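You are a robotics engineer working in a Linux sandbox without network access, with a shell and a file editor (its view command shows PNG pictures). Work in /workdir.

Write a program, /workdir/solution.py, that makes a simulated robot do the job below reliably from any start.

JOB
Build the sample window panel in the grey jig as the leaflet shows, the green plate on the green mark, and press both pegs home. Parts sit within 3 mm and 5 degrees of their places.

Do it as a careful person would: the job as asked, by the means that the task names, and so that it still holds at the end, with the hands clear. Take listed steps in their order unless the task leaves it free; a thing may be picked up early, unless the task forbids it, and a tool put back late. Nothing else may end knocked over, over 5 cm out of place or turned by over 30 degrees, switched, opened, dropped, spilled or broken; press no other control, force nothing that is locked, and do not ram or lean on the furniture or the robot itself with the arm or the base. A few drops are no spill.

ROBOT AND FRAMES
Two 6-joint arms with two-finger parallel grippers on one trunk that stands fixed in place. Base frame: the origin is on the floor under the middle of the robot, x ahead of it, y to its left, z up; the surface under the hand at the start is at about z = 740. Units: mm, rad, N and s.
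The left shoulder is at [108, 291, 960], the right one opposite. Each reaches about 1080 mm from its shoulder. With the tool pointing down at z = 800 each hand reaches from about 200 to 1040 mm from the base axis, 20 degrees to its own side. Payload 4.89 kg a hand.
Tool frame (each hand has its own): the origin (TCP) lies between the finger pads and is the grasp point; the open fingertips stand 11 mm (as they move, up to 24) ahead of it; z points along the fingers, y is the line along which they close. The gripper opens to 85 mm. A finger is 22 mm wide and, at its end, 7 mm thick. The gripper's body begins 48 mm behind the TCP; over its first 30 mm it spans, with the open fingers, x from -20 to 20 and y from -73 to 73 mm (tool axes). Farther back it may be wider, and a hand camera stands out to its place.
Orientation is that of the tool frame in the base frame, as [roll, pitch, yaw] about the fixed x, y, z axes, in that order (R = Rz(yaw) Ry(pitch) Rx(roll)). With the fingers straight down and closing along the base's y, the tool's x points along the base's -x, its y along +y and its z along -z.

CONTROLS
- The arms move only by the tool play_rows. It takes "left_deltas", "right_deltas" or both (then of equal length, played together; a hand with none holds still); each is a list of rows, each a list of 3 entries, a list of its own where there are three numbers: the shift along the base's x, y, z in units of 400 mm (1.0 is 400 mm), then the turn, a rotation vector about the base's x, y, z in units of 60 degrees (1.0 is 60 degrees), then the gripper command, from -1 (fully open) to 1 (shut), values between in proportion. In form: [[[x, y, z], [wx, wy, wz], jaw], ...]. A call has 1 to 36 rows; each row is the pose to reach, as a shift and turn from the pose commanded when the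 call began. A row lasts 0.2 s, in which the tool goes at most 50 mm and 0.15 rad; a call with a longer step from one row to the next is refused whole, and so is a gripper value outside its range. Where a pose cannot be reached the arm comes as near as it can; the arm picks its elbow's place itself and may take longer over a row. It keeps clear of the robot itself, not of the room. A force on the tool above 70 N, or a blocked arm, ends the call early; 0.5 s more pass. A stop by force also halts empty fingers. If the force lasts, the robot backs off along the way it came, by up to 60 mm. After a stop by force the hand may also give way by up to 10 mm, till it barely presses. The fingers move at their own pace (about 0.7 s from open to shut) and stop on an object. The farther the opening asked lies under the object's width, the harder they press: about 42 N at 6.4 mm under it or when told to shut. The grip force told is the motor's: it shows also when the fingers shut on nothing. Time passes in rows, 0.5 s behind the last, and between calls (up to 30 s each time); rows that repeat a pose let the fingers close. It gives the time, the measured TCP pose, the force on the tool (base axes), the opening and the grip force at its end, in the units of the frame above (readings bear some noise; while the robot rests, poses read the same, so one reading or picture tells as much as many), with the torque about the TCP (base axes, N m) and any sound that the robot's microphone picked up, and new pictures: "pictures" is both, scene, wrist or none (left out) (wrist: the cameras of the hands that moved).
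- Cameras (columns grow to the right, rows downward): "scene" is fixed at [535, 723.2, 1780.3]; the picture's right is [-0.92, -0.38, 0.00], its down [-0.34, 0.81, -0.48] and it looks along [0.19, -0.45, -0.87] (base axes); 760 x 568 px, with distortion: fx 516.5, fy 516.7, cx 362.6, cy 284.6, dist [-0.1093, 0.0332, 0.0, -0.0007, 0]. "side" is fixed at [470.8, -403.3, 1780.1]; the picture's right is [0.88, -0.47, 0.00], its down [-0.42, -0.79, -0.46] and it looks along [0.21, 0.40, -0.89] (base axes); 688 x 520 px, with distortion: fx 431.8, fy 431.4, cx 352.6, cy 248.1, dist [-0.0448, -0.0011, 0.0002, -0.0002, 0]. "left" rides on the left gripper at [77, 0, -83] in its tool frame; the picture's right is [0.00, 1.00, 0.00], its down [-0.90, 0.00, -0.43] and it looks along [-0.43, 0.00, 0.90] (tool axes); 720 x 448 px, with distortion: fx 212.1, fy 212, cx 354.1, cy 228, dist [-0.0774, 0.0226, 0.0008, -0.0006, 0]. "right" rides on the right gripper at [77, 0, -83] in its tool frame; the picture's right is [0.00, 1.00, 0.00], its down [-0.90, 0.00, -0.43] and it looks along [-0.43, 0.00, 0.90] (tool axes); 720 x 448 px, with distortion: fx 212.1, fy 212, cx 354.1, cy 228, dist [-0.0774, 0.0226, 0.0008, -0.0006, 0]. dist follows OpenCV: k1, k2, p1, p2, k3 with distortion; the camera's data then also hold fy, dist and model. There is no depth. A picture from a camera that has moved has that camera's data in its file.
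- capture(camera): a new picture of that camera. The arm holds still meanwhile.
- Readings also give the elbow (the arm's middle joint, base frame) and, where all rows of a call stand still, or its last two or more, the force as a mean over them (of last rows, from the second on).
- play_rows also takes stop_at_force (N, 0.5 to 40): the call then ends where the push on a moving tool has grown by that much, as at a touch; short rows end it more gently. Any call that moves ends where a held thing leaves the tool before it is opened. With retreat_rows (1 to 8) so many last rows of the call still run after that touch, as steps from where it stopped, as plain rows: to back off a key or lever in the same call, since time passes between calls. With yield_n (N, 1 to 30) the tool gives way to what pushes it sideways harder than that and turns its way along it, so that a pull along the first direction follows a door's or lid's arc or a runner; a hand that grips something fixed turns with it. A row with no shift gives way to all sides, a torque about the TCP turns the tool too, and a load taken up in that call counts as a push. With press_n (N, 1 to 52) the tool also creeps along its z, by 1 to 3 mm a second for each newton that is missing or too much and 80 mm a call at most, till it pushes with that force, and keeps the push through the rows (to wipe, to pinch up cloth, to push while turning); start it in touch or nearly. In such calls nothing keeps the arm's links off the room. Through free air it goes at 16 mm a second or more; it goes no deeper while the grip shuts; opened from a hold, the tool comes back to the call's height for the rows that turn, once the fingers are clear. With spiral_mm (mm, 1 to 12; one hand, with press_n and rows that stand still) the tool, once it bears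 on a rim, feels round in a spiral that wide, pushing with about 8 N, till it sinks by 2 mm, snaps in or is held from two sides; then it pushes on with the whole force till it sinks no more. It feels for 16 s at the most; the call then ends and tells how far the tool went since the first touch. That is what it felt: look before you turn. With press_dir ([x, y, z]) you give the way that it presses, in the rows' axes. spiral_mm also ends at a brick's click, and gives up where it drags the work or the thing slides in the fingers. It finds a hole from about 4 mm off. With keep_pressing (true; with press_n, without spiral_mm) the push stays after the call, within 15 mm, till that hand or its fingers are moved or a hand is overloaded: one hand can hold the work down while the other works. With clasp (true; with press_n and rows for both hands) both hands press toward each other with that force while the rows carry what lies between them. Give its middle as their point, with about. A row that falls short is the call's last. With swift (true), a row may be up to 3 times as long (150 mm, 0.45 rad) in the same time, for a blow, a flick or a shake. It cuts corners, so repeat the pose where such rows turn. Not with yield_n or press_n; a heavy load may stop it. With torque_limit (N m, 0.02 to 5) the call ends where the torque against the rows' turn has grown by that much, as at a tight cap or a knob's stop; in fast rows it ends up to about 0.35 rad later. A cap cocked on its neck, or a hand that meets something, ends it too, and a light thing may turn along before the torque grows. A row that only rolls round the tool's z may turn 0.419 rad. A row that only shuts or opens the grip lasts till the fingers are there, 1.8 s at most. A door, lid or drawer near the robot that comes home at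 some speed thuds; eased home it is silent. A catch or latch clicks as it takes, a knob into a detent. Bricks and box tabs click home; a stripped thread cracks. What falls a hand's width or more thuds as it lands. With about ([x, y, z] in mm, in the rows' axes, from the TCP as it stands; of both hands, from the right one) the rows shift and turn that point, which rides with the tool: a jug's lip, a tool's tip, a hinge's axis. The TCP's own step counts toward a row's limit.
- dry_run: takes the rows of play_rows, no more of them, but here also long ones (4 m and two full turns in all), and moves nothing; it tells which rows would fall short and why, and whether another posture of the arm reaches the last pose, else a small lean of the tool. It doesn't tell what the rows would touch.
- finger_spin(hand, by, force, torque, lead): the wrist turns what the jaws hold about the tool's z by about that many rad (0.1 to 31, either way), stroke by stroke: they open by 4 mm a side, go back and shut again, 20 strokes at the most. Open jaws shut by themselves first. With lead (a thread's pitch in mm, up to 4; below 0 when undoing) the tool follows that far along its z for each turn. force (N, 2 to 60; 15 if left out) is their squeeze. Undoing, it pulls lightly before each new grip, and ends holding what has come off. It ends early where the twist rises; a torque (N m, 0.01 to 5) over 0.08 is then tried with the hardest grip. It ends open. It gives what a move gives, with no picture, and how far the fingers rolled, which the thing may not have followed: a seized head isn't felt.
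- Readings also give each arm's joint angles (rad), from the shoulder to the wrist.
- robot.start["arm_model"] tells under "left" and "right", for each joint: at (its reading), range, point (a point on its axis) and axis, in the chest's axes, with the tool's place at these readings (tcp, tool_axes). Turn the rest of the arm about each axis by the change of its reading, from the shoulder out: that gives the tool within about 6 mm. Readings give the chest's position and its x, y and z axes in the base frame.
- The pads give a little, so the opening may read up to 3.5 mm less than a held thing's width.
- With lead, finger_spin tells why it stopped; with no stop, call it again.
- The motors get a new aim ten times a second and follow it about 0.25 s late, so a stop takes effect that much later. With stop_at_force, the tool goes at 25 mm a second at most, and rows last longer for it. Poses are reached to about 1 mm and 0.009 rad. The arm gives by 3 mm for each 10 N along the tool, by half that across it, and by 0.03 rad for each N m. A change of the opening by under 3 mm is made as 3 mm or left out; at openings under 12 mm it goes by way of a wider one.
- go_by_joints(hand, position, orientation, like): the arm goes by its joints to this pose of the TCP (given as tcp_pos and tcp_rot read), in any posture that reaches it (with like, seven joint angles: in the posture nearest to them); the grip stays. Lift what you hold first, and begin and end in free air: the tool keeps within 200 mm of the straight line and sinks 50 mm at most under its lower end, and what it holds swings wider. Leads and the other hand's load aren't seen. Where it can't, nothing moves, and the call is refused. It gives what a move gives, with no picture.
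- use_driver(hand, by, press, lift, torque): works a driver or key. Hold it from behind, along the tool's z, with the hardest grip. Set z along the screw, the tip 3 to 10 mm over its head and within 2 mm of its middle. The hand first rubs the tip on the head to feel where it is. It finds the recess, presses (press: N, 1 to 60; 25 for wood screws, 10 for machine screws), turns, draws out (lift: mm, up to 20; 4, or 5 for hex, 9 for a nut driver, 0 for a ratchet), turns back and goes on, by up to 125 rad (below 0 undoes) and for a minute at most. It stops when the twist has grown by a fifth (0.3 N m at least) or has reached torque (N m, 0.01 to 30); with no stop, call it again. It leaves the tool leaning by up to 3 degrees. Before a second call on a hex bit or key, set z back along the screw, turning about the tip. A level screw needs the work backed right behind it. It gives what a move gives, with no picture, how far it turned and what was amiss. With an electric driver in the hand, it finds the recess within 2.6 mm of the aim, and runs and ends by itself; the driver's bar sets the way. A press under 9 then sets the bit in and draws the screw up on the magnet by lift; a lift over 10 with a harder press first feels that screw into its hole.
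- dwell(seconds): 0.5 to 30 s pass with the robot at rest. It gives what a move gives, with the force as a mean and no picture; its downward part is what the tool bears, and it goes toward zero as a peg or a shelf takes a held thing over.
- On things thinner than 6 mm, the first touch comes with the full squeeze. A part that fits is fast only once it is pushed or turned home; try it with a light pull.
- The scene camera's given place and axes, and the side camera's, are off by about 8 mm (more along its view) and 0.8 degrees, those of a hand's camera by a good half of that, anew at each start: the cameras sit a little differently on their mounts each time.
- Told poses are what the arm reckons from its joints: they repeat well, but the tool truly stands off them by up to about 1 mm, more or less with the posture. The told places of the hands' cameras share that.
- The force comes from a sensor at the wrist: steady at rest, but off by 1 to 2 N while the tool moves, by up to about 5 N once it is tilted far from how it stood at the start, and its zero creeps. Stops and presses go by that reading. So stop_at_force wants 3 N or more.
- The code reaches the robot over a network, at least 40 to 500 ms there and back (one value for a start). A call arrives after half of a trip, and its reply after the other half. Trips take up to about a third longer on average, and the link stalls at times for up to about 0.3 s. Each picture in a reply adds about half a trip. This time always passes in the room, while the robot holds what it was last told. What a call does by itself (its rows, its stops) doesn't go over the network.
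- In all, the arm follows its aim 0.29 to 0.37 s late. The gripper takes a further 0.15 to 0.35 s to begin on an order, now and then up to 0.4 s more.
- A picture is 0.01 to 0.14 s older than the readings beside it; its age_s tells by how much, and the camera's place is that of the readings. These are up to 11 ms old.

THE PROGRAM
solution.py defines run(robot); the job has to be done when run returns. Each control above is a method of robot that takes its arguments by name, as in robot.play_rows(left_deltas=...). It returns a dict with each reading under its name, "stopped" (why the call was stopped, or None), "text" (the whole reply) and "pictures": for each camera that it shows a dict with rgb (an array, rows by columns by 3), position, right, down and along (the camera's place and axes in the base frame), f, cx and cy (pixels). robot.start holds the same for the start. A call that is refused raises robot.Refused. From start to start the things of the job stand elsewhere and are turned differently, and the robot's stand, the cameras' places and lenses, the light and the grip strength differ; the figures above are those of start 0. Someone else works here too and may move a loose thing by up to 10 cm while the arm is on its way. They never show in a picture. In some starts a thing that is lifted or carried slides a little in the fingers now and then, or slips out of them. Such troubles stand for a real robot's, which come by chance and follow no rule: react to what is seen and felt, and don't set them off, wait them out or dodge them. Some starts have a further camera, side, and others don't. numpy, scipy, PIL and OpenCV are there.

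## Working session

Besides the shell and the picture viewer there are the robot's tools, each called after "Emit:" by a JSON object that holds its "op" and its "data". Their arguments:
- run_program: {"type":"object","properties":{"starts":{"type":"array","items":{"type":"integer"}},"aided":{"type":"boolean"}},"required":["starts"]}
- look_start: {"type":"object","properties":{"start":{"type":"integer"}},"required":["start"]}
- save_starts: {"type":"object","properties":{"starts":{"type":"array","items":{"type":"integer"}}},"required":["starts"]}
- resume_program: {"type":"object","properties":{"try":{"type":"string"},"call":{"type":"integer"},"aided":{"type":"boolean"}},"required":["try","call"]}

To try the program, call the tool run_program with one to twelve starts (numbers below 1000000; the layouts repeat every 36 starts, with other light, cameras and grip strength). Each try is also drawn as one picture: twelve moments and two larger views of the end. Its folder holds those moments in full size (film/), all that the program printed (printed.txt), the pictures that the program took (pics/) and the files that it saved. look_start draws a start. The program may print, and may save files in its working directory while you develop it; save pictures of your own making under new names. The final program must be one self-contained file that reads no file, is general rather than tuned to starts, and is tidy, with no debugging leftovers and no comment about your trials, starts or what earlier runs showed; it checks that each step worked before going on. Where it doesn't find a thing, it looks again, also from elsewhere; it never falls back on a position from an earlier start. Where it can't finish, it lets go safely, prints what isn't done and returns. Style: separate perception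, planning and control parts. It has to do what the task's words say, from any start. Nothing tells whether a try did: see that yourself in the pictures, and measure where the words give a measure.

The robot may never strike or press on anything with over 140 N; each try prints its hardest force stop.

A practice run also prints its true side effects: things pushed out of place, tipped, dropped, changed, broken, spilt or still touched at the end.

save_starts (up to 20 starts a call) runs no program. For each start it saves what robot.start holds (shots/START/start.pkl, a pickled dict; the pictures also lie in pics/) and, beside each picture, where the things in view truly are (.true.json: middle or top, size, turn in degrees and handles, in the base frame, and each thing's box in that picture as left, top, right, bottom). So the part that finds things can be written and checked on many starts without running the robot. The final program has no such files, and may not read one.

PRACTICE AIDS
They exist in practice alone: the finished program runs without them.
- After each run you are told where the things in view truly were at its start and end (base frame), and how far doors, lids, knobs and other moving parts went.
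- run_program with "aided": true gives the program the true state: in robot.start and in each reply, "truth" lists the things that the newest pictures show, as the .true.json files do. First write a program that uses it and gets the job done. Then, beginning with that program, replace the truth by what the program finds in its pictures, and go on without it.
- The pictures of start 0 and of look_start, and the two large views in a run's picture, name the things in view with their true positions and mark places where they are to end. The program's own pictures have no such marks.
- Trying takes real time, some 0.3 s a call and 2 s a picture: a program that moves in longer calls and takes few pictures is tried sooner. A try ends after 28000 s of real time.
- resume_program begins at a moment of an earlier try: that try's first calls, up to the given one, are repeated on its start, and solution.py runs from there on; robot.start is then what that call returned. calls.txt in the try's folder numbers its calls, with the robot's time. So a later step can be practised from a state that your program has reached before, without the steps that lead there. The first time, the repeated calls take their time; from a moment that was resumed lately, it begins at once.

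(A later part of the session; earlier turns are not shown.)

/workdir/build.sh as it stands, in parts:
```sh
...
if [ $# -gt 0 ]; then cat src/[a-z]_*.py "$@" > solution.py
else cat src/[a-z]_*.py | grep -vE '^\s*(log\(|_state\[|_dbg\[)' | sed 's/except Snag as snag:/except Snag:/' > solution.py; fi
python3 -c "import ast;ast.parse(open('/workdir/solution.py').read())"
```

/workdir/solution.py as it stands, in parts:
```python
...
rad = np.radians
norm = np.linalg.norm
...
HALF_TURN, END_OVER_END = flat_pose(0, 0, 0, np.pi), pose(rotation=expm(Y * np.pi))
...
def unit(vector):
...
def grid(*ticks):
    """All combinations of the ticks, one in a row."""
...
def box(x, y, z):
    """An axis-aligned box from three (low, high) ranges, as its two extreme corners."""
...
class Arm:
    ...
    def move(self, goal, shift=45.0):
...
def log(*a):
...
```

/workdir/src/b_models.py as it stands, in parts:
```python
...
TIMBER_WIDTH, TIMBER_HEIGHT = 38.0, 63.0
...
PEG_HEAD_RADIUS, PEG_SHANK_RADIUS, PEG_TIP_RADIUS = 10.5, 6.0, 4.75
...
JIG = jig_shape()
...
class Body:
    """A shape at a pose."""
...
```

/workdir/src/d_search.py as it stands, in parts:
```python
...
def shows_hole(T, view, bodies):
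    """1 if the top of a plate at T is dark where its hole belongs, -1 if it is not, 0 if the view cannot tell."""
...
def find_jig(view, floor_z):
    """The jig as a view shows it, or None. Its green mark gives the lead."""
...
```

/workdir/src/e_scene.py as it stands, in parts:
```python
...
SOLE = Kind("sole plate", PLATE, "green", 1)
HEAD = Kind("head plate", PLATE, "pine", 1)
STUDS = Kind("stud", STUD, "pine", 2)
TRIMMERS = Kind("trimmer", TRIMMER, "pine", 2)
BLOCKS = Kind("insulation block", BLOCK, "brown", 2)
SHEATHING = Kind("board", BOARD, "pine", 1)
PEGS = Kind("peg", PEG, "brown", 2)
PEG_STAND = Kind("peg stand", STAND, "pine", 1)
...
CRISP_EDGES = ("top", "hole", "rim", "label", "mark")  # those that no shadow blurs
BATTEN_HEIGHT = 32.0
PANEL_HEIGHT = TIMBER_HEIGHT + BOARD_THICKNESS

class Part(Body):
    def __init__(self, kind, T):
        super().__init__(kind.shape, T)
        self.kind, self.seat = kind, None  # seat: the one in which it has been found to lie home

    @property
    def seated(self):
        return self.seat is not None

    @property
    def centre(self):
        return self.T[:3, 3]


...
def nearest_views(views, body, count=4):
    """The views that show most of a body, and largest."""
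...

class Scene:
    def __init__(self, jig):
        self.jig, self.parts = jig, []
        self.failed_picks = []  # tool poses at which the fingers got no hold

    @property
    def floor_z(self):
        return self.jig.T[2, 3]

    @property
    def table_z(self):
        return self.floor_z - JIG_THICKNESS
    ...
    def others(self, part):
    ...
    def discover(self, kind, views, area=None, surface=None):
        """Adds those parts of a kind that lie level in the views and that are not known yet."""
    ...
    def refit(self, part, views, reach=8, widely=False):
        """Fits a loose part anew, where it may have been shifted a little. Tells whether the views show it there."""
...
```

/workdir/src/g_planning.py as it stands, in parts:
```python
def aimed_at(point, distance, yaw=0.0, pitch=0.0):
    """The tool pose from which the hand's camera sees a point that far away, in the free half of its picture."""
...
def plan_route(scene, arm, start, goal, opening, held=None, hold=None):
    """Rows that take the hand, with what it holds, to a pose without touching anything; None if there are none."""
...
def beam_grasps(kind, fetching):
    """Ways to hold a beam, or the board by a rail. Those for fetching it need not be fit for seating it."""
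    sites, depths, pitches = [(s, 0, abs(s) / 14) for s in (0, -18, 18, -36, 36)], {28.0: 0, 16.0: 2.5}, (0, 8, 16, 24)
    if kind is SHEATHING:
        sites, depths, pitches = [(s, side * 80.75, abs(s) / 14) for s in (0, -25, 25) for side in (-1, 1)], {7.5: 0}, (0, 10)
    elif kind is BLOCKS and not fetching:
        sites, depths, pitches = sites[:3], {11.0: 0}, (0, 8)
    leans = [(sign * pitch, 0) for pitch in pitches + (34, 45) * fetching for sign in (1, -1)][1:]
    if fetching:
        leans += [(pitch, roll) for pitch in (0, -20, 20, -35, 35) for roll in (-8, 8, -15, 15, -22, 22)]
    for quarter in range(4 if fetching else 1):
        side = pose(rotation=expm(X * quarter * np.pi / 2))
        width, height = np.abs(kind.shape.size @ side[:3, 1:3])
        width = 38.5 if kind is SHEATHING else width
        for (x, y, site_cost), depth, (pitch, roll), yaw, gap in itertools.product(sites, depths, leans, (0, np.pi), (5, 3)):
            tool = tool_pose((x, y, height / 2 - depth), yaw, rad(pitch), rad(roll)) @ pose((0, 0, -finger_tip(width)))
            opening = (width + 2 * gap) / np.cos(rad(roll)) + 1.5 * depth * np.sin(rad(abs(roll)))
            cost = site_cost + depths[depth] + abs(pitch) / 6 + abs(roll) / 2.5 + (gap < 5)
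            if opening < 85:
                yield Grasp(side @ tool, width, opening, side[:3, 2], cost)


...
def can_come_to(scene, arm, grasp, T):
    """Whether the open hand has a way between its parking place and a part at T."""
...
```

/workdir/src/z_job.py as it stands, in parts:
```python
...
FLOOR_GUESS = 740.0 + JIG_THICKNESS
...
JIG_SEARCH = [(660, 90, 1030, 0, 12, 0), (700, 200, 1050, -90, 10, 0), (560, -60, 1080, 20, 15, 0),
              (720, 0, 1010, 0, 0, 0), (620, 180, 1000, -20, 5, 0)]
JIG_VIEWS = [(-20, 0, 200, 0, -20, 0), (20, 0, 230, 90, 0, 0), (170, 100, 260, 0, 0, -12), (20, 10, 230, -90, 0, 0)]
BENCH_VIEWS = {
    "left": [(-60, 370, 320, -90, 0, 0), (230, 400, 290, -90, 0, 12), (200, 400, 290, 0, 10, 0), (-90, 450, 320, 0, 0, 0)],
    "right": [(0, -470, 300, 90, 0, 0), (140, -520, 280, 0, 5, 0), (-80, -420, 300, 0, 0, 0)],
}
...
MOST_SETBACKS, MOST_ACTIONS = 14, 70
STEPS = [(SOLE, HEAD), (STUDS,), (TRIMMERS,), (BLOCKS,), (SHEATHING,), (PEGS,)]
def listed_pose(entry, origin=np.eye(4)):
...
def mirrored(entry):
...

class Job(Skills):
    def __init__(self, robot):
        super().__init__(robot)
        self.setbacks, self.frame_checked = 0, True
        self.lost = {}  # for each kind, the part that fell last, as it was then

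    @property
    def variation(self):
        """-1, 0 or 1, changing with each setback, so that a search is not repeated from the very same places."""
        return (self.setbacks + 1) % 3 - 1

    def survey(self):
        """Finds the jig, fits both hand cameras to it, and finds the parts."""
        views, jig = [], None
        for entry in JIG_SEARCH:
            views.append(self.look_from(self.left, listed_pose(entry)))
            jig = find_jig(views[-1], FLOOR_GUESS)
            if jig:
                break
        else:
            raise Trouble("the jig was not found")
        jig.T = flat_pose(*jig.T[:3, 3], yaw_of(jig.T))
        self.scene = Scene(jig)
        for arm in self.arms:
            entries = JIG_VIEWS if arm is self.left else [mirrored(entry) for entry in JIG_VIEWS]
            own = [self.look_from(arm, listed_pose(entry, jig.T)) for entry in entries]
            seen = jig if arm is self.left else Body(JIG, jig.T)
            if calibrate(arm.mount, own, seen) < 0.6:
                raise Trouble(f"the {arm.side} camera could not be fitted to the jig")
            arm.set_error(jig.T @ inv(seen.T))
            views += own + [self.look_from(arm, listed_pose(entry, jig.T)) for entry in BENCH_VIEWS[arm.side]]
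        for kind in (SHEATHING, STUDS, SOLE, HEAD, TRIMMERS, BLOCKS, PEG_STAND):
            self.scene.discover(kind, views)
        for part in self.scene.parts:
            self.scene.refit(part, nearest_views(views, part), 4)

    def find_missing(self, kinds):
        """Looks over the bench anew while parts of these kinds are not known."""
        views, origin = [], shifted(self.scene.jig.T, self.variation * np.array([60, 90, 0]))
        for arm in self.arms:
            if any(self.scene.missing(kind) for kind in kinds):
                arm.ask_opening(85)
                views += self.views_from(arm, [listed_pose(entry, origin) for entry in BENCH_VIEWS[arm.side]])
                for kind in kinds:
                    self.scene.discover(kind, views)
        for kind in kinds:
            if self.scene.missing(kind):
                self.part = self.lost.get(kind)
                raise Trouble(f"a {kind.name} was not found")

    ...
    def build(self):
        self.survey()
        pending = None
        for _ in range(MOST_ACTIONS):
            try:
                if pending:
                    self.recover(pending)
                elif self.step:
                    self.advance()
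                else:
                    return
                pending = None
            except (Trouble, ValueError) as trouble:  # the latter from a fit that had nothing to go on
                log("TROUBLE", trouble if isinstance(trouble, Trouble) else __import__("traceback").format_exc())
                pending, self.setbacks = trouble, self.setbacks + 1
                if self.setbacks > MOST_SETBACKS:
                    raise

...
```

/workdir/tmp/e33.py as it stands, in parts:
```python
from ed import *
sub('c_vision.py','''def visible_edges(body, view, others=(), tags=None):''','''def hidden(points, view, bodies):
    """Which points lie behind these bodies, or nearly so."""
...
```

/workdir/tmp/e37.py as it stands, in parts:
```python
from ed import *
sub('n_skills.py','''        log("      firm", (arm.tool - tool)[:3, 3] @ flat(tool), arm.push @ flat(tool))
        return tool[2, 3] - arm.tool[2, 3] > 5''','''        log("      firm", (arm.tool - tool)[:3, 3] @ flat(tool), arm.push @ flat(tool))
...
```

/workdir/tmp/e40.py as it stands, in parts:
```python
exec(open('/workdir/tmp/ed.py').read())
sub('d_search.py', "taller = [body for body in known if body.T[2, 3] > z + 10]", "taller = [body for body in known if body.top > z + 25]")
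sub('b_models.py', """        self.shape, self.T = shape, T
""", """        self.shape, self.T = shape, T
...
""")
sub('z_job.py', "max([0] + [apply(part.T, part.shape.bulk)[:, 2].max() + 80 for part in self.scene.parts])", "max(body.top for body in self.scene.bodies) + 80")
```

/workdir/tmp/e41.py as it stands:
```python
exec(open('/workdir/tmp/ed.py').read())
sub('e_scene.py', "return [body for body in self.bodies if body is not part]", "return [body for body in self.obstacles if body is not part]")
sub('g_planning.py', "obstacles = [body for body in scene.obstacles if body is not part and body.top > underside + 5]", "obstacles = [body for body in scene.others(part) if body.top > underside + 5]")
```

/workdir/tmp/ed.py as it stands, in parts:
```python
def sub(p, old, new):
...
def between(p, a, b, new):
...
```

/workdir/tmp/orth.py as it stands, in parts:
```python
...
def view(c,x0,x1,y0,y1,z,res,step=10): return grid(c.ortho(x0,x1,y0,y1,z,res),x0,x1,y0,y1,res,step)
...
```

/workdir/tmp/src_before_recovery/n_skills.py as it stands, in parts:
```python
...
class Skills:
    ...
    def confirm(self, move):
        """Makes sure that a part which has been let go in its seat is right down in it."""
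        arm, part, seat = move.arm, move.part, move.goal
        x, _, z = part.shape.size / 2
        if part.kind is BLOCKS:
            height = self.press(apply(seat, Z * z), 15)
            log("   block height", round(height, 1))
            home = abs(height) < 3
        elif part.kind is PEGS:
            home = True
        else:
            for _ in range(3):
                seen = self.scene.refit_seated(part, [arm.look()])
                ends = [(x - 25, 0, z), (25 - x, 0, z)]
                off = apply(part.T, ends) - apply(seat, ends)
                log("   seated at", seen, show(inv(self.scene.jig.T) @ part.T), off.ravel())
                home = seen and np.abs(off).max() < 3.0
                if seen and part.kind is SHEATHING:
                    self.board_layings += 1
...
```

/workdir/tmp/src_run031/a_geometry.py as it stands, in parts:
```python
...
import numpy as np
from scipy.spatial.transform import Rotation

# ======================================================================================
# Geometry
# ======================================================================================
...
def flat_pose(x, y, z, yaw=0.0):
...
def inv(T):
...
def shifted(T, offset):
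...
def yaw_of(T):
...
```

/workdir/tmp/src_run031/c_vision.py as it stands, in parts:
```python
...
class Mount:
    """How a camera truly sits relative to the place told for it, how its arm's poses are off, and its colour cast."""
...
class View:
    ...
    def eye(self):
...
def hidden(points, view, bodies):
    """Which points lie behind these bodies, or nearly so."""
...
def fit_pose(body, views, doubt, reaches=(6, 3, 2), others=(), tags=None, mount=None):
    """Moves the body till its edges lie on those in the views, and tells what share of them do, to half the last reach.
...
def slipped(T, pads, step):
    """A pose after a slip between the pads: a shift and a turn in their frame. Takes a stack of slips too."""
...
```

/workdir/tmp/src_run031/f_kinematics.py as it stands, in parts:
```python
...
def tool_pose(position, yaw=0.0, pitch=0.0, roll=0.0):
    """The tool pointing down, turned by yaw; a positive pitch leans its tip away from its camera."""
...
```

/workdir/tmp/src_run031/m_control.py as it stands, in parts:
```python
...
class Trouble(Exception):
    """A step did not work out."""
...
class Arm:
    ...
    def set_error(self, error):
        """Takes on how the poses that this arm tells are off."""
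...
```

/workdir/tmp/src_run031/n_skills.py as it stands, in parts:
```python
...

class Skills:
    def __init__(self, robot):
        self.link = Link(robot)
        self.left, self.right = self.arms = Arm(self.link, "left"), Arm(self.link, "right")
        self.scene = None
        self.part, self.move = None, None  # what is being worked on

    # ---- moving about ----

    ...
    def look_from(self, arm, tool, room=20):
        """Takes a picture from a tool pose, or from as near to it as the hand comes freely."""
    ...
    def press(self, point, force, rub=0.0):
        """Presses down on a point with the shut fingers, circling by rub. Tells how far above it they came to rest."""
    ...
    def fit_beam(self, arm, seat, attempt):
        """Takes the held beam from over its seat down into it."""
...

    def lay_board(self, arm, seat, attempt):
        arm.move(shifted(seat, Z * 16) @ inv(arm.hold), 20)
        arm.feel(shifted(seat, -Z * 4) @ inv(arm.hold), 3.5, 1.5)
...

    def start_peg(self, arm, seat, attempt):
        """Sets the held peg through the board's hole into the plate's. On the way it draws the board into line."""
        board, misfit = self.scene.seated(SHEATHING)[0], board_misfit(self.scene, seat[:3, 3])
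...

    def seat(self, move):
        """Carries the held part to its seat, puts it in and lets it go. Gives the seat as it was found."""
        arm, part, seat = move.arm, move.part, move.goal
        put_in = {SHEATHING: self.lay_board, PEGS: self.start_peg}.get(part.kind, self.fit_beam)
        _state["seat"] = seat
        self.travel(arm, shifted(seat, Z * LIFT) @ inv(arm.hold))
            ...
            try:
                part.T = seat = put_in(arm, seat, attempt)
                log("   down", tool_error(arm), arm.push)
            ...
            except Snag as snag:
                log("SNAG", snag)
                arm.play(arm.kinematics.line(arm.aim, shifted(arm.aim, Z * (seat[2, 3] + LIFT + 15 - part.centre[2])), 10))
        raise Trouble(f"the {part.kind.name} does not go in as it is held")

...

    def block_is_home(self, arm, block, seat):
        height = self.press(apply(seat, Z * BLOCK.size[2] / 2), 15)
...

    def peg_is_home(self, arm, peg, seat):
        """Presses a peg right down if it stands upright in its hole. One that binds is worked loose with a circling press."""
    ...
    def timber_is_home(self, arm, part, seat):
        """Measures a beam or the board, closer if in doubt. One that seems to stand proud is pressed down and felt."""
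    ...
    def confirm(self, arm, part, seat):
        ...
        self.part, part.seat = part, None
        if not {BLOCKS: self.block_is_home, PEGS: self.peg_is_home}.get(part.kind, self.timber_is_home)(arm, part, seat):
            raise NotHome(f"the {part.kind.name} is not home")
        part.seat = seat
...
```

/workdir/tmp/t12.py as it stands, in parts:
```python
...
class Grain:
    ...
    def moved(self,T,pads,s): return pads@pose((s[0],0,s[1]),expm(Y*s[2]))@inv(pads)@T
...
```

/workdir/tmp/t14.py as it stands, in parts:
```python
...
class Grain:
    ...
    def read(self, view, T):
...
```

View /workdir/tmp/leaf.png

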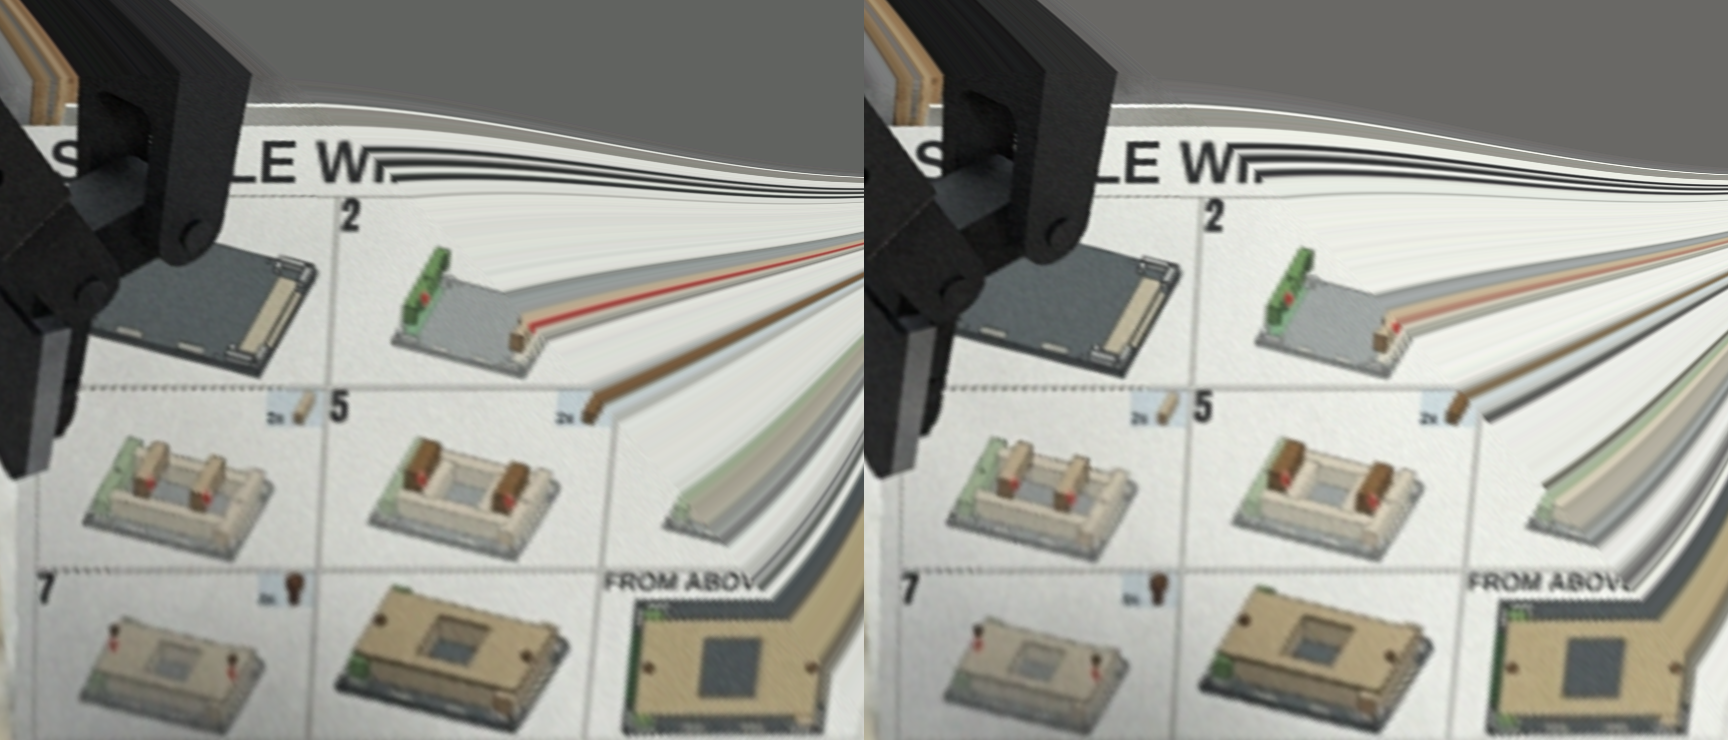

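```bash
cd /workdir && ./build.sh && python3 tmp/lint.py; awk 'length>125 {print FILENAME":"FNR": "length": "$0}' solution.py; cat > tmp/unused.py <<'EOF'
import ast
t=ast.parse(open('/workdir/solution.py').read())
for f in ast.walk(t):
    if isinstance(f,ast.FunctionDef):
        st={n.id for n in ast.walk(f) if isinstance(n,ast.Name) and isinstance(n.ctx,ast.Store)}|{a.arg for a in f.args.args}
        ld={n.id for n in ast.walk(f) if isinstance(n,ast.Name) and isinstance(n.ctx,ast.Load)}
        u=st-ld-{'_','self'}
        if u: print(f.name,f.lineno,u)
EOF
python3 tmp/unused.py; cat src/f_kinematics.py; head -12 src/g_planning.py; grep -n "#" solution.py | grep -v "====" | cut -c1-170
```

```text
undefined {}
unknown attrs {'arm': 1899, 'goal': 1904, 'final': 2153, 'face': 1391, 'width': 1416, 'grasp': 1865, 'SIDEWAYS': 597, 'cost': 1386, 'GRAIN_STEPS': 607, 'start': 1428, '_replace': 2171}
unused ['run']
long lines 5 lines 2385
solution.py:204: 127:         edges = [(X * x + s * r * aside, X) for a, b, r in self.barrels for x in np.arange(a + 2, b - 1, 2.0) for s in (-1, 1)]
solution.py:205: 127:         for x, r, facing in ((-self.end, PEG_HEAD_RADIUS, -1), (self.neck, PEG_HEAD_RADIUS, 1), (self.end, PEG_TIP_RADIUS, 1)):
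solution.py:307: 128:         boxes += [box((-14, 14), (s * y, s * (y + 32 + share * (32 - 0.9 * y))), (-90, tip - 44 + share * (knuckle - tip + 44)))
solution.py:632: 131:         poses = slipped(T, pads, grid(np.arange(-21, 22, 1.5), [0], np.arange(-12, 17, 4), [0], np.arange(-0.64, 0.65, 0.04), [0]))
solution.py:841: 126:     """The middles of brown things, about as thick as a ball of this radius, in the order in which the views agree on them."""
solution.py:988: 151:         others = {SHEATHING: [self.table_z, self.floor_z + TIMBER_HEIGHT], PEGS: [self.floor_z, self.floor_z + PANEL_HEIGHT]}.get(kind, [self.floor_z])
solution.py:1032: 130:         """How deep each point lies in the table or in a known thing that is within reach; below zero where it is clear of all."""
solution.py:1041: 128:         """Adds a part that may lie any way up and lean on others. Straight edges that belong to nothing known give the lead."""
solution.py:1048: 130:             if len(leads) < 14 and not known and all(norm(np.cross(points - a, unit(b - a)), axis=1).max() > 4 for a, b in leads):
solution.py:1071: 126:         top, bottom = (sum(shows_hole(T, view, self.others(part)) for view in views) for T in (part.T, part.T @ END_OVER_END))
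solution.py:1155: 128:         shares = [fit_pose(trial, views, doubt, reaches, self.others(part), CRISP_EDGES if level else None) for trial in trials]
solution.py:1345: 126:         sites, depths, pitches = [(s, side * 80.75, abs(s) / 14) for s in (0, -25, 25) for side in (-1, 1)], {7.5: 0}, (0, 10)
solution.py:1430: 129:             and plan_route(scene, arm, *ends, grasp.width, part, hold) is not None and can_come_to(scene, arm, grasp, move.goal))
solution.py:1852: 134:         """Updates a loose part and its neighbours from a view, which has to show it unless it is hidden. Tells how far off it was."""
solution.py:2088: 126:         """Presses a peg right down if it stands upright in its hole. One that binds is worked loose with a circling press."""
solution.py:2105: 126:         return [self.look_from(arm, tool) for tool in (aimed_at(near, 220, 0, pitch + rad(25)), aimed_at(far, 220, 0, pitch))]
solution.py:2276: 139:             tool = tool_pose([*place[:2], max(self.scene.table_z + height, lowest)], heading + rad(turn + 20 * self.variation), rad(pitch))
solution.py:2373: 135:         return [f"{kind.count - done.count(kind)} x {kind.name}" for kinds in STEPS for kind in kinds if done.count(kind) < kind.count]
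lay_board 2005 {'attempt'}
start_peg 2042 {'attempt'}
block_is_home 2077 {'arm'}
peg_is_home 2087 {'arm'}
# ======================================================================================
# Planning: reach, paths, grasps
# ======================================================================================

TRUNK_FRONT = 280.0  # the wrists stay ahead of this
CAMERA_AT = np.array([77.0, 0.0, -83.0])  # in the tool frame


class Kinematics:
    """Closed-form reach of one arm, from the model that the robot tells."""

    def __init__(self, model, chest):
        points, axes, tcp = np.array(model["point"]), np.array(model["axis"]), np.array(model["tcp"])
        pitch_axis, pointing = axes[1], np.array(model["tool_axes"])[2]

        def in_arm_plane(vector):
            return norm(vector - pitch_axis * (vector @ pitch_axis))

        self.mirror = np.array([1, np.sign(points[0, 1]), 1])
        self.base = points[0] + chest
        self.hand = (tcp - points[5]) @ pointing
        wrist = tcp - self.hand * pointing
        self.upper, self.fore = in_arm_plane(points[3] - points[1]), in_arm_plane(points[4] - points[3])
        self.link, self.sideways = in_arm_plane(wrist - points[4]), abs((wrist - points[0]) @ pitch_axis)
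        self.roll_limit = model["range"][6][1]

    def solve(self, T):
        """The arm's heading, the last joint's angle, the reach to spare and the wrist link's direction."""
        tool_x, tool_y, pointing = T[:3, :3].T * self.mirror
        wrist = (T[:3, 3] - self.base) * self.mirror - self.hand * pointing
        radius = np.sqrt(max(wrist[0] ** 2 + wrist[1] ** 2 - self.sideways ** 2, 1.0))
        heading = np.arctan2(wrist[1], wrist[0]) + np.arctan2(self.sideways, radius)
        outward = np.array([np.cos(heading), np.sin(heading), 0])
        pitch = np.arctan2(-pointing[2], pointing @ outward)
        link = outward * np.sin(pitch) + Z * np.cos(pitch)
        stretch = np.hypot(radius - self.link * np.sin(pitch), wrist[2] - self.link * np.cos(pitch))
        roll = np.arctan2(-self.mirror[1] * link @ tool_y, -link @ tool_x)
        spare = min(self.upper + self.fore - stretch, stretch - 250, radius - 280, self.base[0] + wrist[0] - TRUNK_FRONT)
        return heading, roll, spare, link * self.mirror

    def heading_to(self, point):
        return np.arctan2(*(point - self.base)[1::-1])

    def wrist_spheres(self, T):
        """Centres and radii of spheres that fill the wrist at a tool pose."""
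        heading, _, _, link = self.solve(T)
        sideways = np.array([-np.sin(heading), np.cos(heading), 0]) * self.mirror
        wrist = T[:3, 3] - self.hand * T[:3, 2]
        centres = [wrist + T[:3, 2] * s for s in (90, 45, 0, -25)] + [wrist - link * self.link / 2]
        centres += [wrist - link * self.link + sideways * s for s in (0, 45, 90, 135)] + [wrist - link * (self.link + 25)]
        return np.array(centres), 44.0

    def reaches(self, T, spare=6.0):
        _, roll, left_over, _ = self.solve(T)
        return left_over >= spare and abs(roll) < self.roll_limit - 0.08

    def coordinates(self, T):
        """Position, lean and a yaw that is continuous over the last joint's range."""
        lean = turn_between(-Z, T[:3, 2])
        heading, roll, _, _ = self.solve(T)
        about = self.mirror[1] * (roll + heading)
        return np.r_[T[:3, 3], lean[:2], about + wrap(yaw_of(expm(-lean) @ T[:3, :3] @ DOWN) - about)]

    def line(self, start, goal, shift=45.0, turn=0.14, ease=True):
        """Tool poses from start to goal, at most shift and turn apart."""
        a, b = self.coordinates(start), self.coordinates(goal)
        span = b - a
        rows = max(norm(span[:3]) / shift, (norm(span[3:5]) + abs(span[5])) / turn)
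        count = max(1, int(np.ceil(rows + (2 if ease and rows > 1 else 0))))
        paces = np.minimum(np.minimum(np.arange(1, count + 1), np.arange(count, 0, -1)) / 3, 1) if ease else np.ones(count)
        steps = a + span * (np.cumsum(paces) / paces.sum())[:, None]
        return [pose(c[:3], expm([c[3], c[4], 0]) @ expm(Z * c[5]) @ DOWN) for c in steps]


def tool_pose(position, yaw=0.0, pitch=0.0, roll=0.0):
    """The tool pointing down, turned by yaw; a positive pitch leans its tip away from its camera."""
    return pose(position, expm(Z * yaw) @ expm(-Y * pitch) @ expm(X * roll) @ DOWN)


def aimed_at(point, distance, yaw=0.0, pitch=0.0):
    """The tool pose from which the hand's camera sees a point that far away, in the free half of its picture."""
    return tool_pose(point, yaw, pitch) @ pose(-CAMERA_AT - Z * distance)


DETOURS = (0, 0), (30, 0), (30, 70), (30, -90), (90, 0), (90, 160), (90, -150), (170, 0), (170, 250)  # higher, nearer


def clearance(scene, points, radii=0.0, without=None, enough=30.0):
    """How far spheres stay from the table and from all on it, but for one part."""
    radii = np.broadcast_to(radii, len(points))
    least = min(enough, (points[:, 2] - radii).min() - scene.table_z)
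17:# Geometry
21:DOWN = np.diag([-1.0, 1.0, -1.0])  # the tool pointing down, its camera toward the robot
132:# Models of the things (each in its own frame: origin in the middle, x along it, z up)
137:PLATE_AT, STUD_AT, TRIMMER_AT = 161.0, 81.0, 75.0  # from the panel's middle
139:PEG_HEAD, PEG_SHANK = 12.0, 29.0  # their lengths
141:PEG_LYING = pose((0, 0, 8.9), expm(Y * rad(10)))  # how a peg lies over a point of a level surface
151:        self.opaque = self.boxes + np.array([[0.15], [-0.15]])  # what surely hides its own far edges
152:        self.samples = np.zeros((0, 4, 3))  # point, tangent, normals of the two faces that meet
347:# Perception: pictures, and fitting the models' edges to them
591:    SIDEWAYS = np.array([0, 1, 0, 0, 0, 1])  # those parts of a slip which the pictures tell better than the grasp does
651:# Perception: searching the bench
655:# How warm and how green each material may look. Pine is brownish in the shade and on its end grain.
900:# Perception: what is known of the bench
914:CRISP_EDGES = ("top", "hole", "rim", "label", "mark")  # those that no shadow blurs
922:        self.kind, self.seat = kind, None  # seat: the one in which it has been found to lie home
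959:        self.failed_picks = []  # tool poses at which the fingers got no hold
1152:        if part.kind is PEGS:  # a round thing has a soft outline
1186:# Planning: reach, paths, grasps
1189:TRUNK_FRONT = 280.0  # the wrists stay ahead of this
1190:CAMERA_AT = np.array([77.0, 0.0, -83.0])  # in the tool frame
1269:DETOURS = (0, 0), (30, 0), (30, 70), (30, -90), (90, 0), (90, 160), (90, -150), (170, 0), (170, 250)  # higher, nearer
1333:Grasp = namedtuple("Grasp", "tool width opening face cost")  # in the part's frame; face: the side the hand comes from
1336:LIFT = 85.0  # how far a part is raised to clear its neighbours
1337:PEG_PROUD = 11.0  # how far a peg stands out of its hole till it is pressed
1463:# How a beam may rest on the table, by the number of quarter turns in the hand that bring it upright from there.
1659:# Control: one arm with its gripper and camera
1662:COMPLIANCE = np.array([0.15, 0.15, 0.3])  # mm for each N, in the tool's axes
1698:        self.held, self.hold = None, None  # the part in the fingers, and its pose in the tool frame
1790:# Control: skills
1793:GIVE = 0.8  # mm for each N by which the foot of a held part yields
1813:        self.part, self.move = None, None  # what is being worked on
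1815:    # ---- moving about ----
1849:    # ---- taking and leaving ----
1932:    # ---- seating ----
2075:    # ---- checking ----
2132:    # ---- whole moves ----
2177:# The job
2181:# Tool poses as x, y, z, yaw, pitch, roll (mm, degrees): in the base frame, then from the jig's middle.
2189:# Views round a place: turn, distance, height over the table, pitch.
2208:        self.lost = {}  # for each kind, the part that fell last, as it was then
2356:            except (Trouble, ValueError) as trouble:  # the latter from a fit that had nothing to go on
```

```bash
cd /workdir && cat > tmp/e42.py <<'EOF'
exec(open('/workdir/tmp/ed.py').read())
sub('b_models.py', """        edges = [(X * x + s * r * aside, X) for a, b, r in self.barrels for x in np.arange(a + 2, b - 1, 2.0) for s in (-1, 1)]
        for x, r, facing in ((-self.end, PEG_HEAD_RADIUS, -1), (self.neck, PEG_HEAD_RADIUS, 1), (self.end, PEG_TIP_RADIUS, 1)):
""", """        edges = [(X * x + s * r * aside, X)
                 for a, b, r in self.barrels for x in np.arange(a + 2, b - 1, 2.0) for s in (-1, 1)]
        rims = (-self.end, PEG_HEAD_RADIUS, -1), (self.neck, PEG_HEAD_RADIUS, 1), (self.end, PEG_TIP_RADIUS, 1)
        for x, r, facing in rims:
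""")
sub('b_models.py', """        boxes += [box((-14, 14), (s * y, s * (y + 32 + share * (32 - 0.9 * y))), (-90, tip - 44 + share * (knuckle - tip + 44)))
                  for share in (0, 0.33, 0.67, 1)]
""", """        for share in (0, 0.33, 0.67, 1):
            outer, lowest = y + 32 + share * (32 - 0.9 * y), tip - 44 + share * (knuckle - tip + 44)
            boxes.append(box((-14, 14), (s * y, s * outer), (-90, lowest)))
""")
sub('c_vision.py', """        poses = slipped(T, pads, grid(np.arange(-21, 22, 1.5), [0], np.arange(-12, 17, 4), [0], np.arange(-0.64, 0.65, 0.04), [0]))
""", """        slips = grid(np.arange(-21, 22, 1.5), [0], np.arange(-12, 17, 4), [0], np.arange(-0.64, 0.65, 0.04), [0])
        poses = slipped(T, pads, slips)
""")
sub('d_search.py', "The middles of brown things, about as thick as a ball of this radius, in the order in which the views agree on them.",
    "The middles of brown things about as thick as a ball of this radius, first those that the views agree on best.")
sub('e_scene.py', """        others = {SHEATHING: [self.table_z, self.floor_z + TIMBER_HEIGHT], PEGS: [self.floor_z, self.floor_z + PANEL_HEIGHT]}.get(kind, [self.floor_z])
        return [self.table_z + BATTEN_HEIGHT * (kind is SHEATHING)] + others
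""", """        if kind is SHEATHING:
            return [self.table_z + BATTEN_HEIGHT, self.table_z, self.floor_z + TIMBER_HEIGHT]
        return [self.table_z, self.floor_z] + [self.floor_z + PANEL_HEIGHT] * (kind is PEGS)
""")
sub('e_scene.py', "How deep each point lies in the table or in a known thing that is within reach; below zero where it is clear of all.",
    "How deep each point lies in the table or in a known thing near it; below zero where it is clear of all.")
sub('e_scene.py', "Adds a part that may lie any way up and lean on others. Straight edges that belong to nothing known give the lead.",
    "Adds a part that may lie any way up and lean on others. Straight edges of nothing known give the lead.")
sub('e_scene.py', """            if len(leads) < 14 and not known and all(norm(np.cross(points - a, unit(b - a)), axis=1).max() > 4 for a, b in leads):
""", """            new = all(norm(np.cross(points - a, unit(b - a)), axis=1).max() > 4 for a, b in leads)
            if len(leads) < 14 and new and not known:
""")
sub('e_scene.py', """        top, bottom = (sum(shows_hole(T, view, self.others(part)) for view in views) for T in (part.T, part.T @ END_OVER_END))
""", """        top, bottom = (sum(shows_hole(T, view, self.others(part)) for view in views)
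                       for T in (part.T, part.T @ END_OVER_END))
""")
sub('e_scene.py', """        shares = [fit_pose(trial, views, doubt, reaches, self.others(part), CRISP_EDGES if level else None) for trial in trials]
""", """        tags = CRISP_EDGES if level else None
        shares = [fit_pose(trial, views, doubt, reaches, self.others(part), tags) for trial in trials]
""")
sub('g_planning.py', """        sites, depths, pitches = [(s, side * 80.75, abs(s) / 14) for s in (0, -25, 25) for side in (-1, 1)], {7.5: 0}, (0, 10)
""", """        sites = [(s, side * 80.75, abs(s) / 14) for s in (0, -25, 25) for side in (-1, 1)]
        depths, pitches = {7.5: 0}, (0, 10)
""")
sub('g_planning.py', """            and plan_route(scene, arm, *ends, grasp.width, part, hold) is not None and can_come_to(scene, arm, grasp, move.goal))
""", """            and plan_route(scene, arm, *ends, grasp.width, part, hold) is not None
            and can_come_to(scene, arm, grasp, move.goal))
""")
sub('n_skills.py', "Updates a loose part and its neighbours from a view, which has to show it unless it is hidden. Tells how far off it was.",
    "Updates a loose part, unless it is hidden, and its neighbours from a view. Tells how far off it was.")
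sub('n_skills.py', "Presses a peg right down if it stands upright in its hole. One that binds is worked loose with a circling press.",
    "Presses a peg right down if it stands upright in its hole. One that binds is eased with a circling press.")
sub('n_skills.py', """        return [self.look_from(arm, tool) for tool in (aimed_at(near, 220, 0, pitch + rad(25)), aimed_at(far, 220, 0, pitch))]
""", """        tools = aimed_at(near, 220, 0, pitch + rad(25)), aimed_at(far, 220, 0, pitch)
        return [self.look_from(arm, tool) for tool in tools]
""")
sub('z_job.py', """            tool = tool_pose([*place[:2], max(self.scene.table_z + height, lowest)], heading + rad(turn + 20 * self.variation), rad(pitch))
""", """            over = [*place[:2], max(self.scene.table_z + height, lowest)]
            tool = tool_pose(over, heading + rad(turn + 20 * self.variation), rad(pitch))
""")
sub('z_job.py', """        return [f"{kind.count - done.count(kind)} x {kind.name}" for kinds in STEPS for kind in kinds if done.count(kind) < kind.count]
""", """        lacking = {kind.name: kind.count - done.count(kind) for kinds in STEPS for kind in kinds}
        return [f"{count} x {name}" for name, count in lacking.items() if count > 0]
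""")
# the same calls without arguments that are not used
sub('n_skills.py', "    def lay_board(self, arm, seat, attempt):\n", "    def lay_board(self, arm, seat):\n")
sub('n_skills.py', "    def start_peg(self, arm, seat, attempt):\n", "    def start_peg(self, arm, seat):\n")
sub('n_skills.py', """        put_in = {SHEATHING: self.lay_board, PEGS: self.start_peg}.get(part.kind, self.fit_beam)
""", "")
sub('n_skills.py', "part.T = seat = put_in(arm, seat, attempt)", "part.T = seat = self.put_in(arm, seat, attempt)")
sub('n_skills.py', "    def seat(self, move):\n", """    def put_in(self, arm, seat, attempt):
        if arm.held.kind is SHEATHING:
            return self.lay_board(arm, seat)
        if arm.held.kind is PEGS:
            return self.start_peg(arm, seat)
        return self.fit_beam(arm, seat, attempt)

    def seat(self, move):
""")
sub('n_skills.py', "def block_is_home(self, arm, block, seat):", "def block_is_home(self, block, seat):")
sub('n_skills.py', "def peg_is_home(self, arm, peg, seat):", "def peg_is_home(self, peg, seat):")
sub('n_skills.py', """        if not {BLOCKS: self.block_is_home, PEGS: self.peg_is_home}.get(part.kind, self.timber_is_home)(arm, part, seat):
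""", """        if part.kind is BLOCKS:
            home = self.block_is_home(part, seat)
        elif part.kind is PEGS:
            home = self.peg_is_home(part, seat)
        else:
            home = self.timber_is_home(arm, part, seat)
        if not home:
""")
sub('n_skills.py', """                log("SNAG", snag)
""", """                log("SNAG", snag)
                print("Setback:", snag)
""")
sub('z_job.py', """                pending, self.setbacks = trouble, self.setbacks + 1
""", """                print("Setback:", trouble)
                pending, self.setbacks = trouble, self.setbacks + 1
""")
sub('f_kinematics.py', "CAMERA_AT = np.array([77.0, 0.0, -83.0])  # in the tool frame\n",
 "CAMERA_AT = np.array([77.0, 0.0, -83.0])  # in the tool frame\n# Ways round an obstacle: how much higher, and how much nearer to the arm's base.\nDETOURS = (0, 0), (30, 0), (30, 70), (30, -90), (90, 0), (90, 160), (90, -150), (170, 0), (170, 250)\n")
sub('g_planning.py', "DETOURS = (0, 0), (30, 0), (30, 70), (30, -90), (90, 0), (90, 160), (90, -150), (170, 0), (170, 250)  # higher, nearer\n\n\n", "")
EOF
python3 tmp/e42.py && sed -i "s/ | sed 's\/except Snag as snag:\/except Snag:\/'//" build.sh && cat build.sh && ./build.sh && python3 tmp/lint.py && python3 tmp/unused.py; awk 'length>125 {print FILENAME":"FNR": "length": "$0}' solution.py; python3 - <<'EOF'
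import re
s=open('/workdir/solution.py').read()
print([m.start() and s[:m.start()].count('\n') for m in re.finditer(r'\n\n\n\n',s)])
L=s.split('\n')
for i,l in enumerate(L):
    if re.match(r'(def |class |@|# =====)',l) and i>2 and not L[i-1].startswith(('@','#')) and (L[i-1]!='' or L[i-2]!=''): print(i+1,l[:50])
print(repr(s[-100:]))
EOF
```

```text
#!/bin/bash
# build.sh [dev files appended after the job]; with none, the logging lines are left out
cd /workdir
if [ $# -gt 0 ]; then cat src/[a-z]_*.py "$@" > solution.py
else cat src/[a-z]_*.py | grep -vE '^\s*(log\(|_state\[|_dbg\[)' > solution.py; fi
python3 -c "import ast;ast.parse(open('/workdir/solution.py').read())"
undefined {}
unknown attrs {'arm': 1908, 'goal': 1913, 'final': 2176, 'face': 1399, 'width': 1424, 'grasp': 1874, 'SIDEWAYS': 600, 'cost': 1394, 'GRAIN_STEPS': 610, 'start': 1436, '_replace': 2194}
unused ['run']
long lines 0 lines 2411
[898, 1793]
16 # ================================================
353 class Mount:
654 # ================================================
1193 # ================================================
2199 # ================================================
'       print("Not in place: " + ", ".join(job.undone()) if job.undone() else "The panel is built.")\n'
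```

```bash
cd /workdir && cat > tmp/e43.py <<'EOF'
exec(open('/workdir/tmp/ed.py').read())
import glob,re
sub('e_scene.py', "class Part(Body):\n", 'class Part(Body):\n    """A thing on the bench that can be moved."""\n\n')
sub('e_scene.py', "class Scene:\n", 'class Scene:\n    """The jig and the parts as they were last measured, and the ways to find and measure them."""\n\n')
sub('n_skills.py', "class Skills:\n", 'class Skills:\n    """What the two arms can do with a part. Each skill checks its result, and raises Trouble if it is not right."""\n\n')
sub('z_job.py', "class Job(Skills):\n", 'class Job(Skills):\n    """Goes through the leaflet\'s steps in their order, and gets over setbacks."""\n\n')
files=sorted(glob.glob('/workdir/src/[a-z]_*.py'))
for f in files:
    s=open(f).read().strip('\n')
    s=re.sub(r'(# =====+\n)\n(class |def )',r'\1\n\n\2',s)
    open(f,'w').write(s+('\n' if f==files[-1] else '\n\n\n'))
EOF
python3 tmp/e43.py && python3 - <<'EOF'
p='/workdir/src/a_geometry.py'; s=open(p).read()
s=s.replace("import Rotation\n\n# ===","import Rotation\n\n\n# ===",1); open(p,'w').write(s)
EOF
./build.sh && python3 tmp/lint.py && sed -n 1,22p solution.py && grep -nE "_state|_dbg|log\(|pickle|open\(|time\b" solution.py; sed -n '/^class Job/,$p' solution.py | tail -75
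```

```text
undefined {}
unknown attrs {'arm': 1917, 'goal': 1922, 'final': 2185, 'face': 1407, 'width': 1432, 'grasp': 1883, 'SIDEWAYS': 602, 'cost': 1402, 'GRAIN_STEPS': 612, 'start': 1444, '_replace': 2203}
unused ['run']
long lines 0 lines 2424
"""Builds the sample window panel in its jig: plates, studs, trimmers, insulation, board and pegs.

Parts of this file: geometry and models, perception, planning, control, and the job itself.
Lengths are in mm, angles in rad, poses are 4 x 4 matrices in the base frame unless said otherwise.
"""
import contextlib
import copy
import functools
import itertools
from collections import namedtuple

import cv2
import numpy as np
from scipy.spatial.transform import Rotation


# ======================================================================================
# Geometry
# ======================================================================================

X, Y, Z = np.eye(3)
DOWN = np.diag([-1.0, 1.0, -1.0])  # the tool pointing down, its camera toward the robot
616:        shade = np.log(view.colours(view.project(apply(T, self.points))).sum(-1) + 20)

    def make_room(self, part):
        """Takes a neighbour away from a part that the fingers cannot get round, or else drags it into the open."""
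        self.part = part
        self.scene.failed_picks.clear()
        clearing = next(filter(None, map(self.plan_clearing, self.scene.neighbours(part))), None)
        if clearing:
            return self.transfer(clearing, self.plan_clearing)
        stroke = plan_drag(self.scene, self.arms, part)
        if not stroke:
            raise Trouble(f"no hand can take the {part.kind.name}")
        self.drag(stroke)
        self.search_near(part.kind, part.centre)

    def move_next(self, parts):
        """Brings one of these parts nearer to its seat, first any that has fallen."""
        strays = [part for part in parts if self.scene.is_stray(part)]
        move = min(filter(None, map(self.plan_seating, strays or parts)), key=lambda move: move.cost, default=None)
        if not move or sum(norm(tool[:3, 3] - move.part.centre) < 70 for tool in self.scene.failed_picks) > 1:
            return self.make_room(move.part if move else (strays or parts)[0])
        if move.final and not strays and (move.part.kind in (SHEATHING, PEGS) or not self.frame_checked):
            self.inspect(move.arm)
        self.transfer(move, self.plan_seating)

    def advance(self):
        """Does the next thing that the job needs."""
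        if any(self.scene.missing(kind) for kind in self.step):
            self.find_missing(self.step)
        else:
            self.move_next(self.scene.loose(*self.step))

    def build(self):
        self.survey()
        pending = None
        for _ in range(MOST_ACTIONS):
            try:
                if pending:
                    self.recover(pending)
                elif self.step:
                    self.advance()
                else:
                    return
                pending = None
            except (Trouble, ValueError) as trouble:  # the latter from a fit that had nothing to go on
                print("Setback:", trouble)
                pending, self.setbacks = trouble, self.setbacks + 1
                if self.setbacks > MOST_SETBACKS:
                    raise

    def withdraw(self):
        """Leaves the hands empty and clear of the work."""
        with contextlib.suppress(Trouble):
            self.back_off()
            if any(arm.held for arm in self.arms):
                self.put_aside()
        for arm in self.arms:
            with contextlib.suppress(Trouble):
                self.park(arm)

    def undone(self):
        done = [part.kind for part in self.scene.seated()] if self.scene else []
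        lacking = {kind.name: kind.count - done.count(kind) for kinds in STEPS for kind in kinds}
        return [f"{count} x {name}" for name, count in lacking.items() if count > 0]


def run(robot):
    job = Job(robot)
    try:
        job.build()
    except (Trouble, ValueError) as trouble:
        print("Stopped:", trouble)
    finally:
        if job.scene:
            job.withdraw()
        print("Not in place: " + ", ".join(job.undone()) if job.undone() else "The panel is built.")
```

```bash
cd /workdir && cat > tmp/e44.py <<'EOF'
exec(open('/workdir/tmp/ed.py').read())
between('z_job.py', "    def survey(self):", "    def find_missing(self, kinds):", '''    def locate_jig(self):
        """Looks for the jig from one place after another. Gives it with the pictures that were taken."""
        views = []
        for entry in np.roll(JIG_SEARCH, -self.setbacks, axis=0):
            views.append(self.look_from(self.left, listed_pose(entry)))
            jig = find_jig(views[-1], FLOOR_GUESS)
            if jig:
                return Body(JIG, flat_pose(*jig.T[:3, 3], yaw_of(jig.T))), views
        raise Trouble("the jig was not found")

    def survey(self):
        """Finds the jig, fits both hand cameras to it, and finds the parts."""
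        for arm in self.arms:
            arm.set_error(np.eye(4))
            arm.mount = Mount()
        jig, views = self.locate_jig()
        self.scene = Scene(jig)
        for arm in self.arms:
            entries = JIG_VIEWS if arm is self.left else [mirrored(entry) for entry in JIG_VIEWS]
            own = [self.look_from(arm, listed_pose(entry, self.outlook((15, 20, 0)))) for entry in entries]
            seen = jig if arm is self.left else Body(JIG, jig.T)
            if calibrate(arm.mount, own, seen) < 0.6:
                raise Trouble(f"the {arm.side} camera could not be fitted to the jig")
            arm.set_error(jig.T @ inv(seen.T))
            views += own + [self.look_from(arm, listed_pose(entry, jig.T)) for entry in BENCH_VIEWS[arm.side]]
        for kind in (SHEATHING, STUDS, SOLE, HEAD, TRIMMERS, BLOCKS, PEG_STAND):
            self.scene.discover(kind, views)
        for part in self.scene.parts:
            self.scene.refit(part, nearest_views(views, part), 4)
        self.surveyed = True

''')
sub('z_job.py', '''        return (self.setbacks + 1) % 3 - 1

''', '''        return (self.setbacks + 1) % 3 - 1

    def outlook(self, offset):
        """The pose that listed views count from: the jig's, or after a setback one that lies so far beside it."""
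        return shifted(self.scene.jig.T, self.variation * np.array(offset))

''')
sub('z_job.py', "views, origin = [], shifted(self.scene.jig.T, self.variation * np.array([60, 90, 0]))", "views, origin = [], self.outlook((60, 90, 0))")
sub('z_job.py', "self.setbacks, self.frame_checked = 0, True", "self.setbacks, self.surveyed, self.frame_checked = 0, False, True")
sub('z_job.py', """        self.survey()
        pending = None
        for _ in range(MOST_ACTIONS):
            try:
                if pending:
""", """        pending = None
        for _ in range(MOST_ACTIONS):
            try:
                if not self.surveyed:
                    self.survey()
                elif pending:
""")
EOF
cat tmp/ed.py; python3 tmp/e44.py && sed -n 24,85p src/z_job.py && cat > tmp/surveytest.py <<'EOF'


# ---- survey retry test ----
_calibrate = calibrate; _N = [0]
def calibrate(mount, views, jig):
    _N[0] += 1; s = _calibrate(mount, views, jig); log("calibrate", s)
    return 0 if _N[0] in (2, 3) else s
STEPS[:] = STEPS[:1]
EOF
./build.sh tmp/devlog.py tmp/surveytest.py && python3 tmp/lint.py | head -1
```

```text
def sub(p, old, new):
    p='/workdir/src/'+p if '/' not in p else p
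    s=open(p).read(); assert s.count(old)==1,(p,old,s.count(old)); open(p,'w').write(s.replace(old,new))
def between(p, a, b, new):
    p='/workdir/src/'+p if '/' not in p else p
    s=open(p).read(); assert s.count(a)==1,(a,s.count(a)); i=s.index(a); j=s.index(b,i) if b else len(s); open(p,'w').write(s[:i]+new+s[j:])
def mirrored(entry):
    x, y, z, yaw, pitch, roll = entry
    return x, -y, z, -yaw, pitch, -roll


class Job(Skills):
    """Goes through the leaflet's steps in their order, and gets over setbacks."""

    def __init__(self, robot):
        super().__init__(robot)
        self.setbacks, self.surveyed, self.frame_checked = 0, False, True
        self.lost = {}  # for each kind, the part that fell last, as it was then

    @property
    def variation(self):
        """-1, 0 or 1, changing with each setback, so that a search is not repeated from the very same places."""
        return (self.setbacks + 1) % 3 - 1

    def outlook(self, offset):
        """The pose that listed views count from: the jig's, or after a setback one that lies so far beside it."""
        return shifted(self.scene.jig.T, self.variation * np.array(offset))

    def locate_jig(self):
        """Looks for the jig from one place after another. Gives it with the pictures that were taken."""
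        views = []
        for entry in np.roll(JIG_SEARCH, -self.setbacks, axis=0):
            views.append(self.look_from(self.left, listed_pose(entry)))
            jig = find_jig(views[-1], FLOOR_GUESS)
            if jig:
                return Body(JIG, flat_pose(*jig.T[:3, 3], yaw_of(jig.T))), views
        raise Trouble("the jig was not found")

    def survey(self):
        """Finds the jig, fits both hand cameras to it, and finds the parts."""
        for arm in self.arms:
            arm.set_error(np.eye(4))
            arm.mount = Mount()
        jig, views = self.locate_jig()
        self.scene = Scene(jig)
        for arm in self.arms:
            entries = JIG_VIEWS if arm is self.left else [mirrored(entry) for entry in JIG_VIEWS]
            own = [self.look_from(arm, listed_pose(entry, self.outlook((15, 20, 0)))) for entry in entries]
            seen = jig if arm is self.left else Body(JIG, jig.T)
            if calibrate(arm.mount, own, seen) < 0.6:
                raise Trouble(f"the {arm.side} camera could not be fitted to the jig")
            arm.set_error(jig.T @ inv(seen.T))
            views += own + [self.look_from(arm, listed_pose(entry, jig.T)) for entry in BENCH_VIEWS[arm.side]]
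        for kind in (SHEATHING, STUDS, SOLE, HEAD, TRIMMERS, BLOCKS, PEG_STAND):
            self.scene.discover(kind, views)
        for part in self.scene.parts:
            self.scene.refit(part, nearest_views(views, part), 4)
        self.surveyed = True

    def find_missing(self, kinds):
        """Looks over the bench anew while parts of these kinds are not known."""
        views, origin = [], self.outlook((60, 90, 0))
        for arm in self.arms:
            if any(self.scene.missing(kind) for kind in kinds):
                arm.ask_opening(85)
                views += self.views_from(arm, [listed_pose(entry, origin) for entry in BENCH_VIEWS[arm.side]])
                for kind in kinds:
                    self.scene.discover(kind, views)
undefined {}
```

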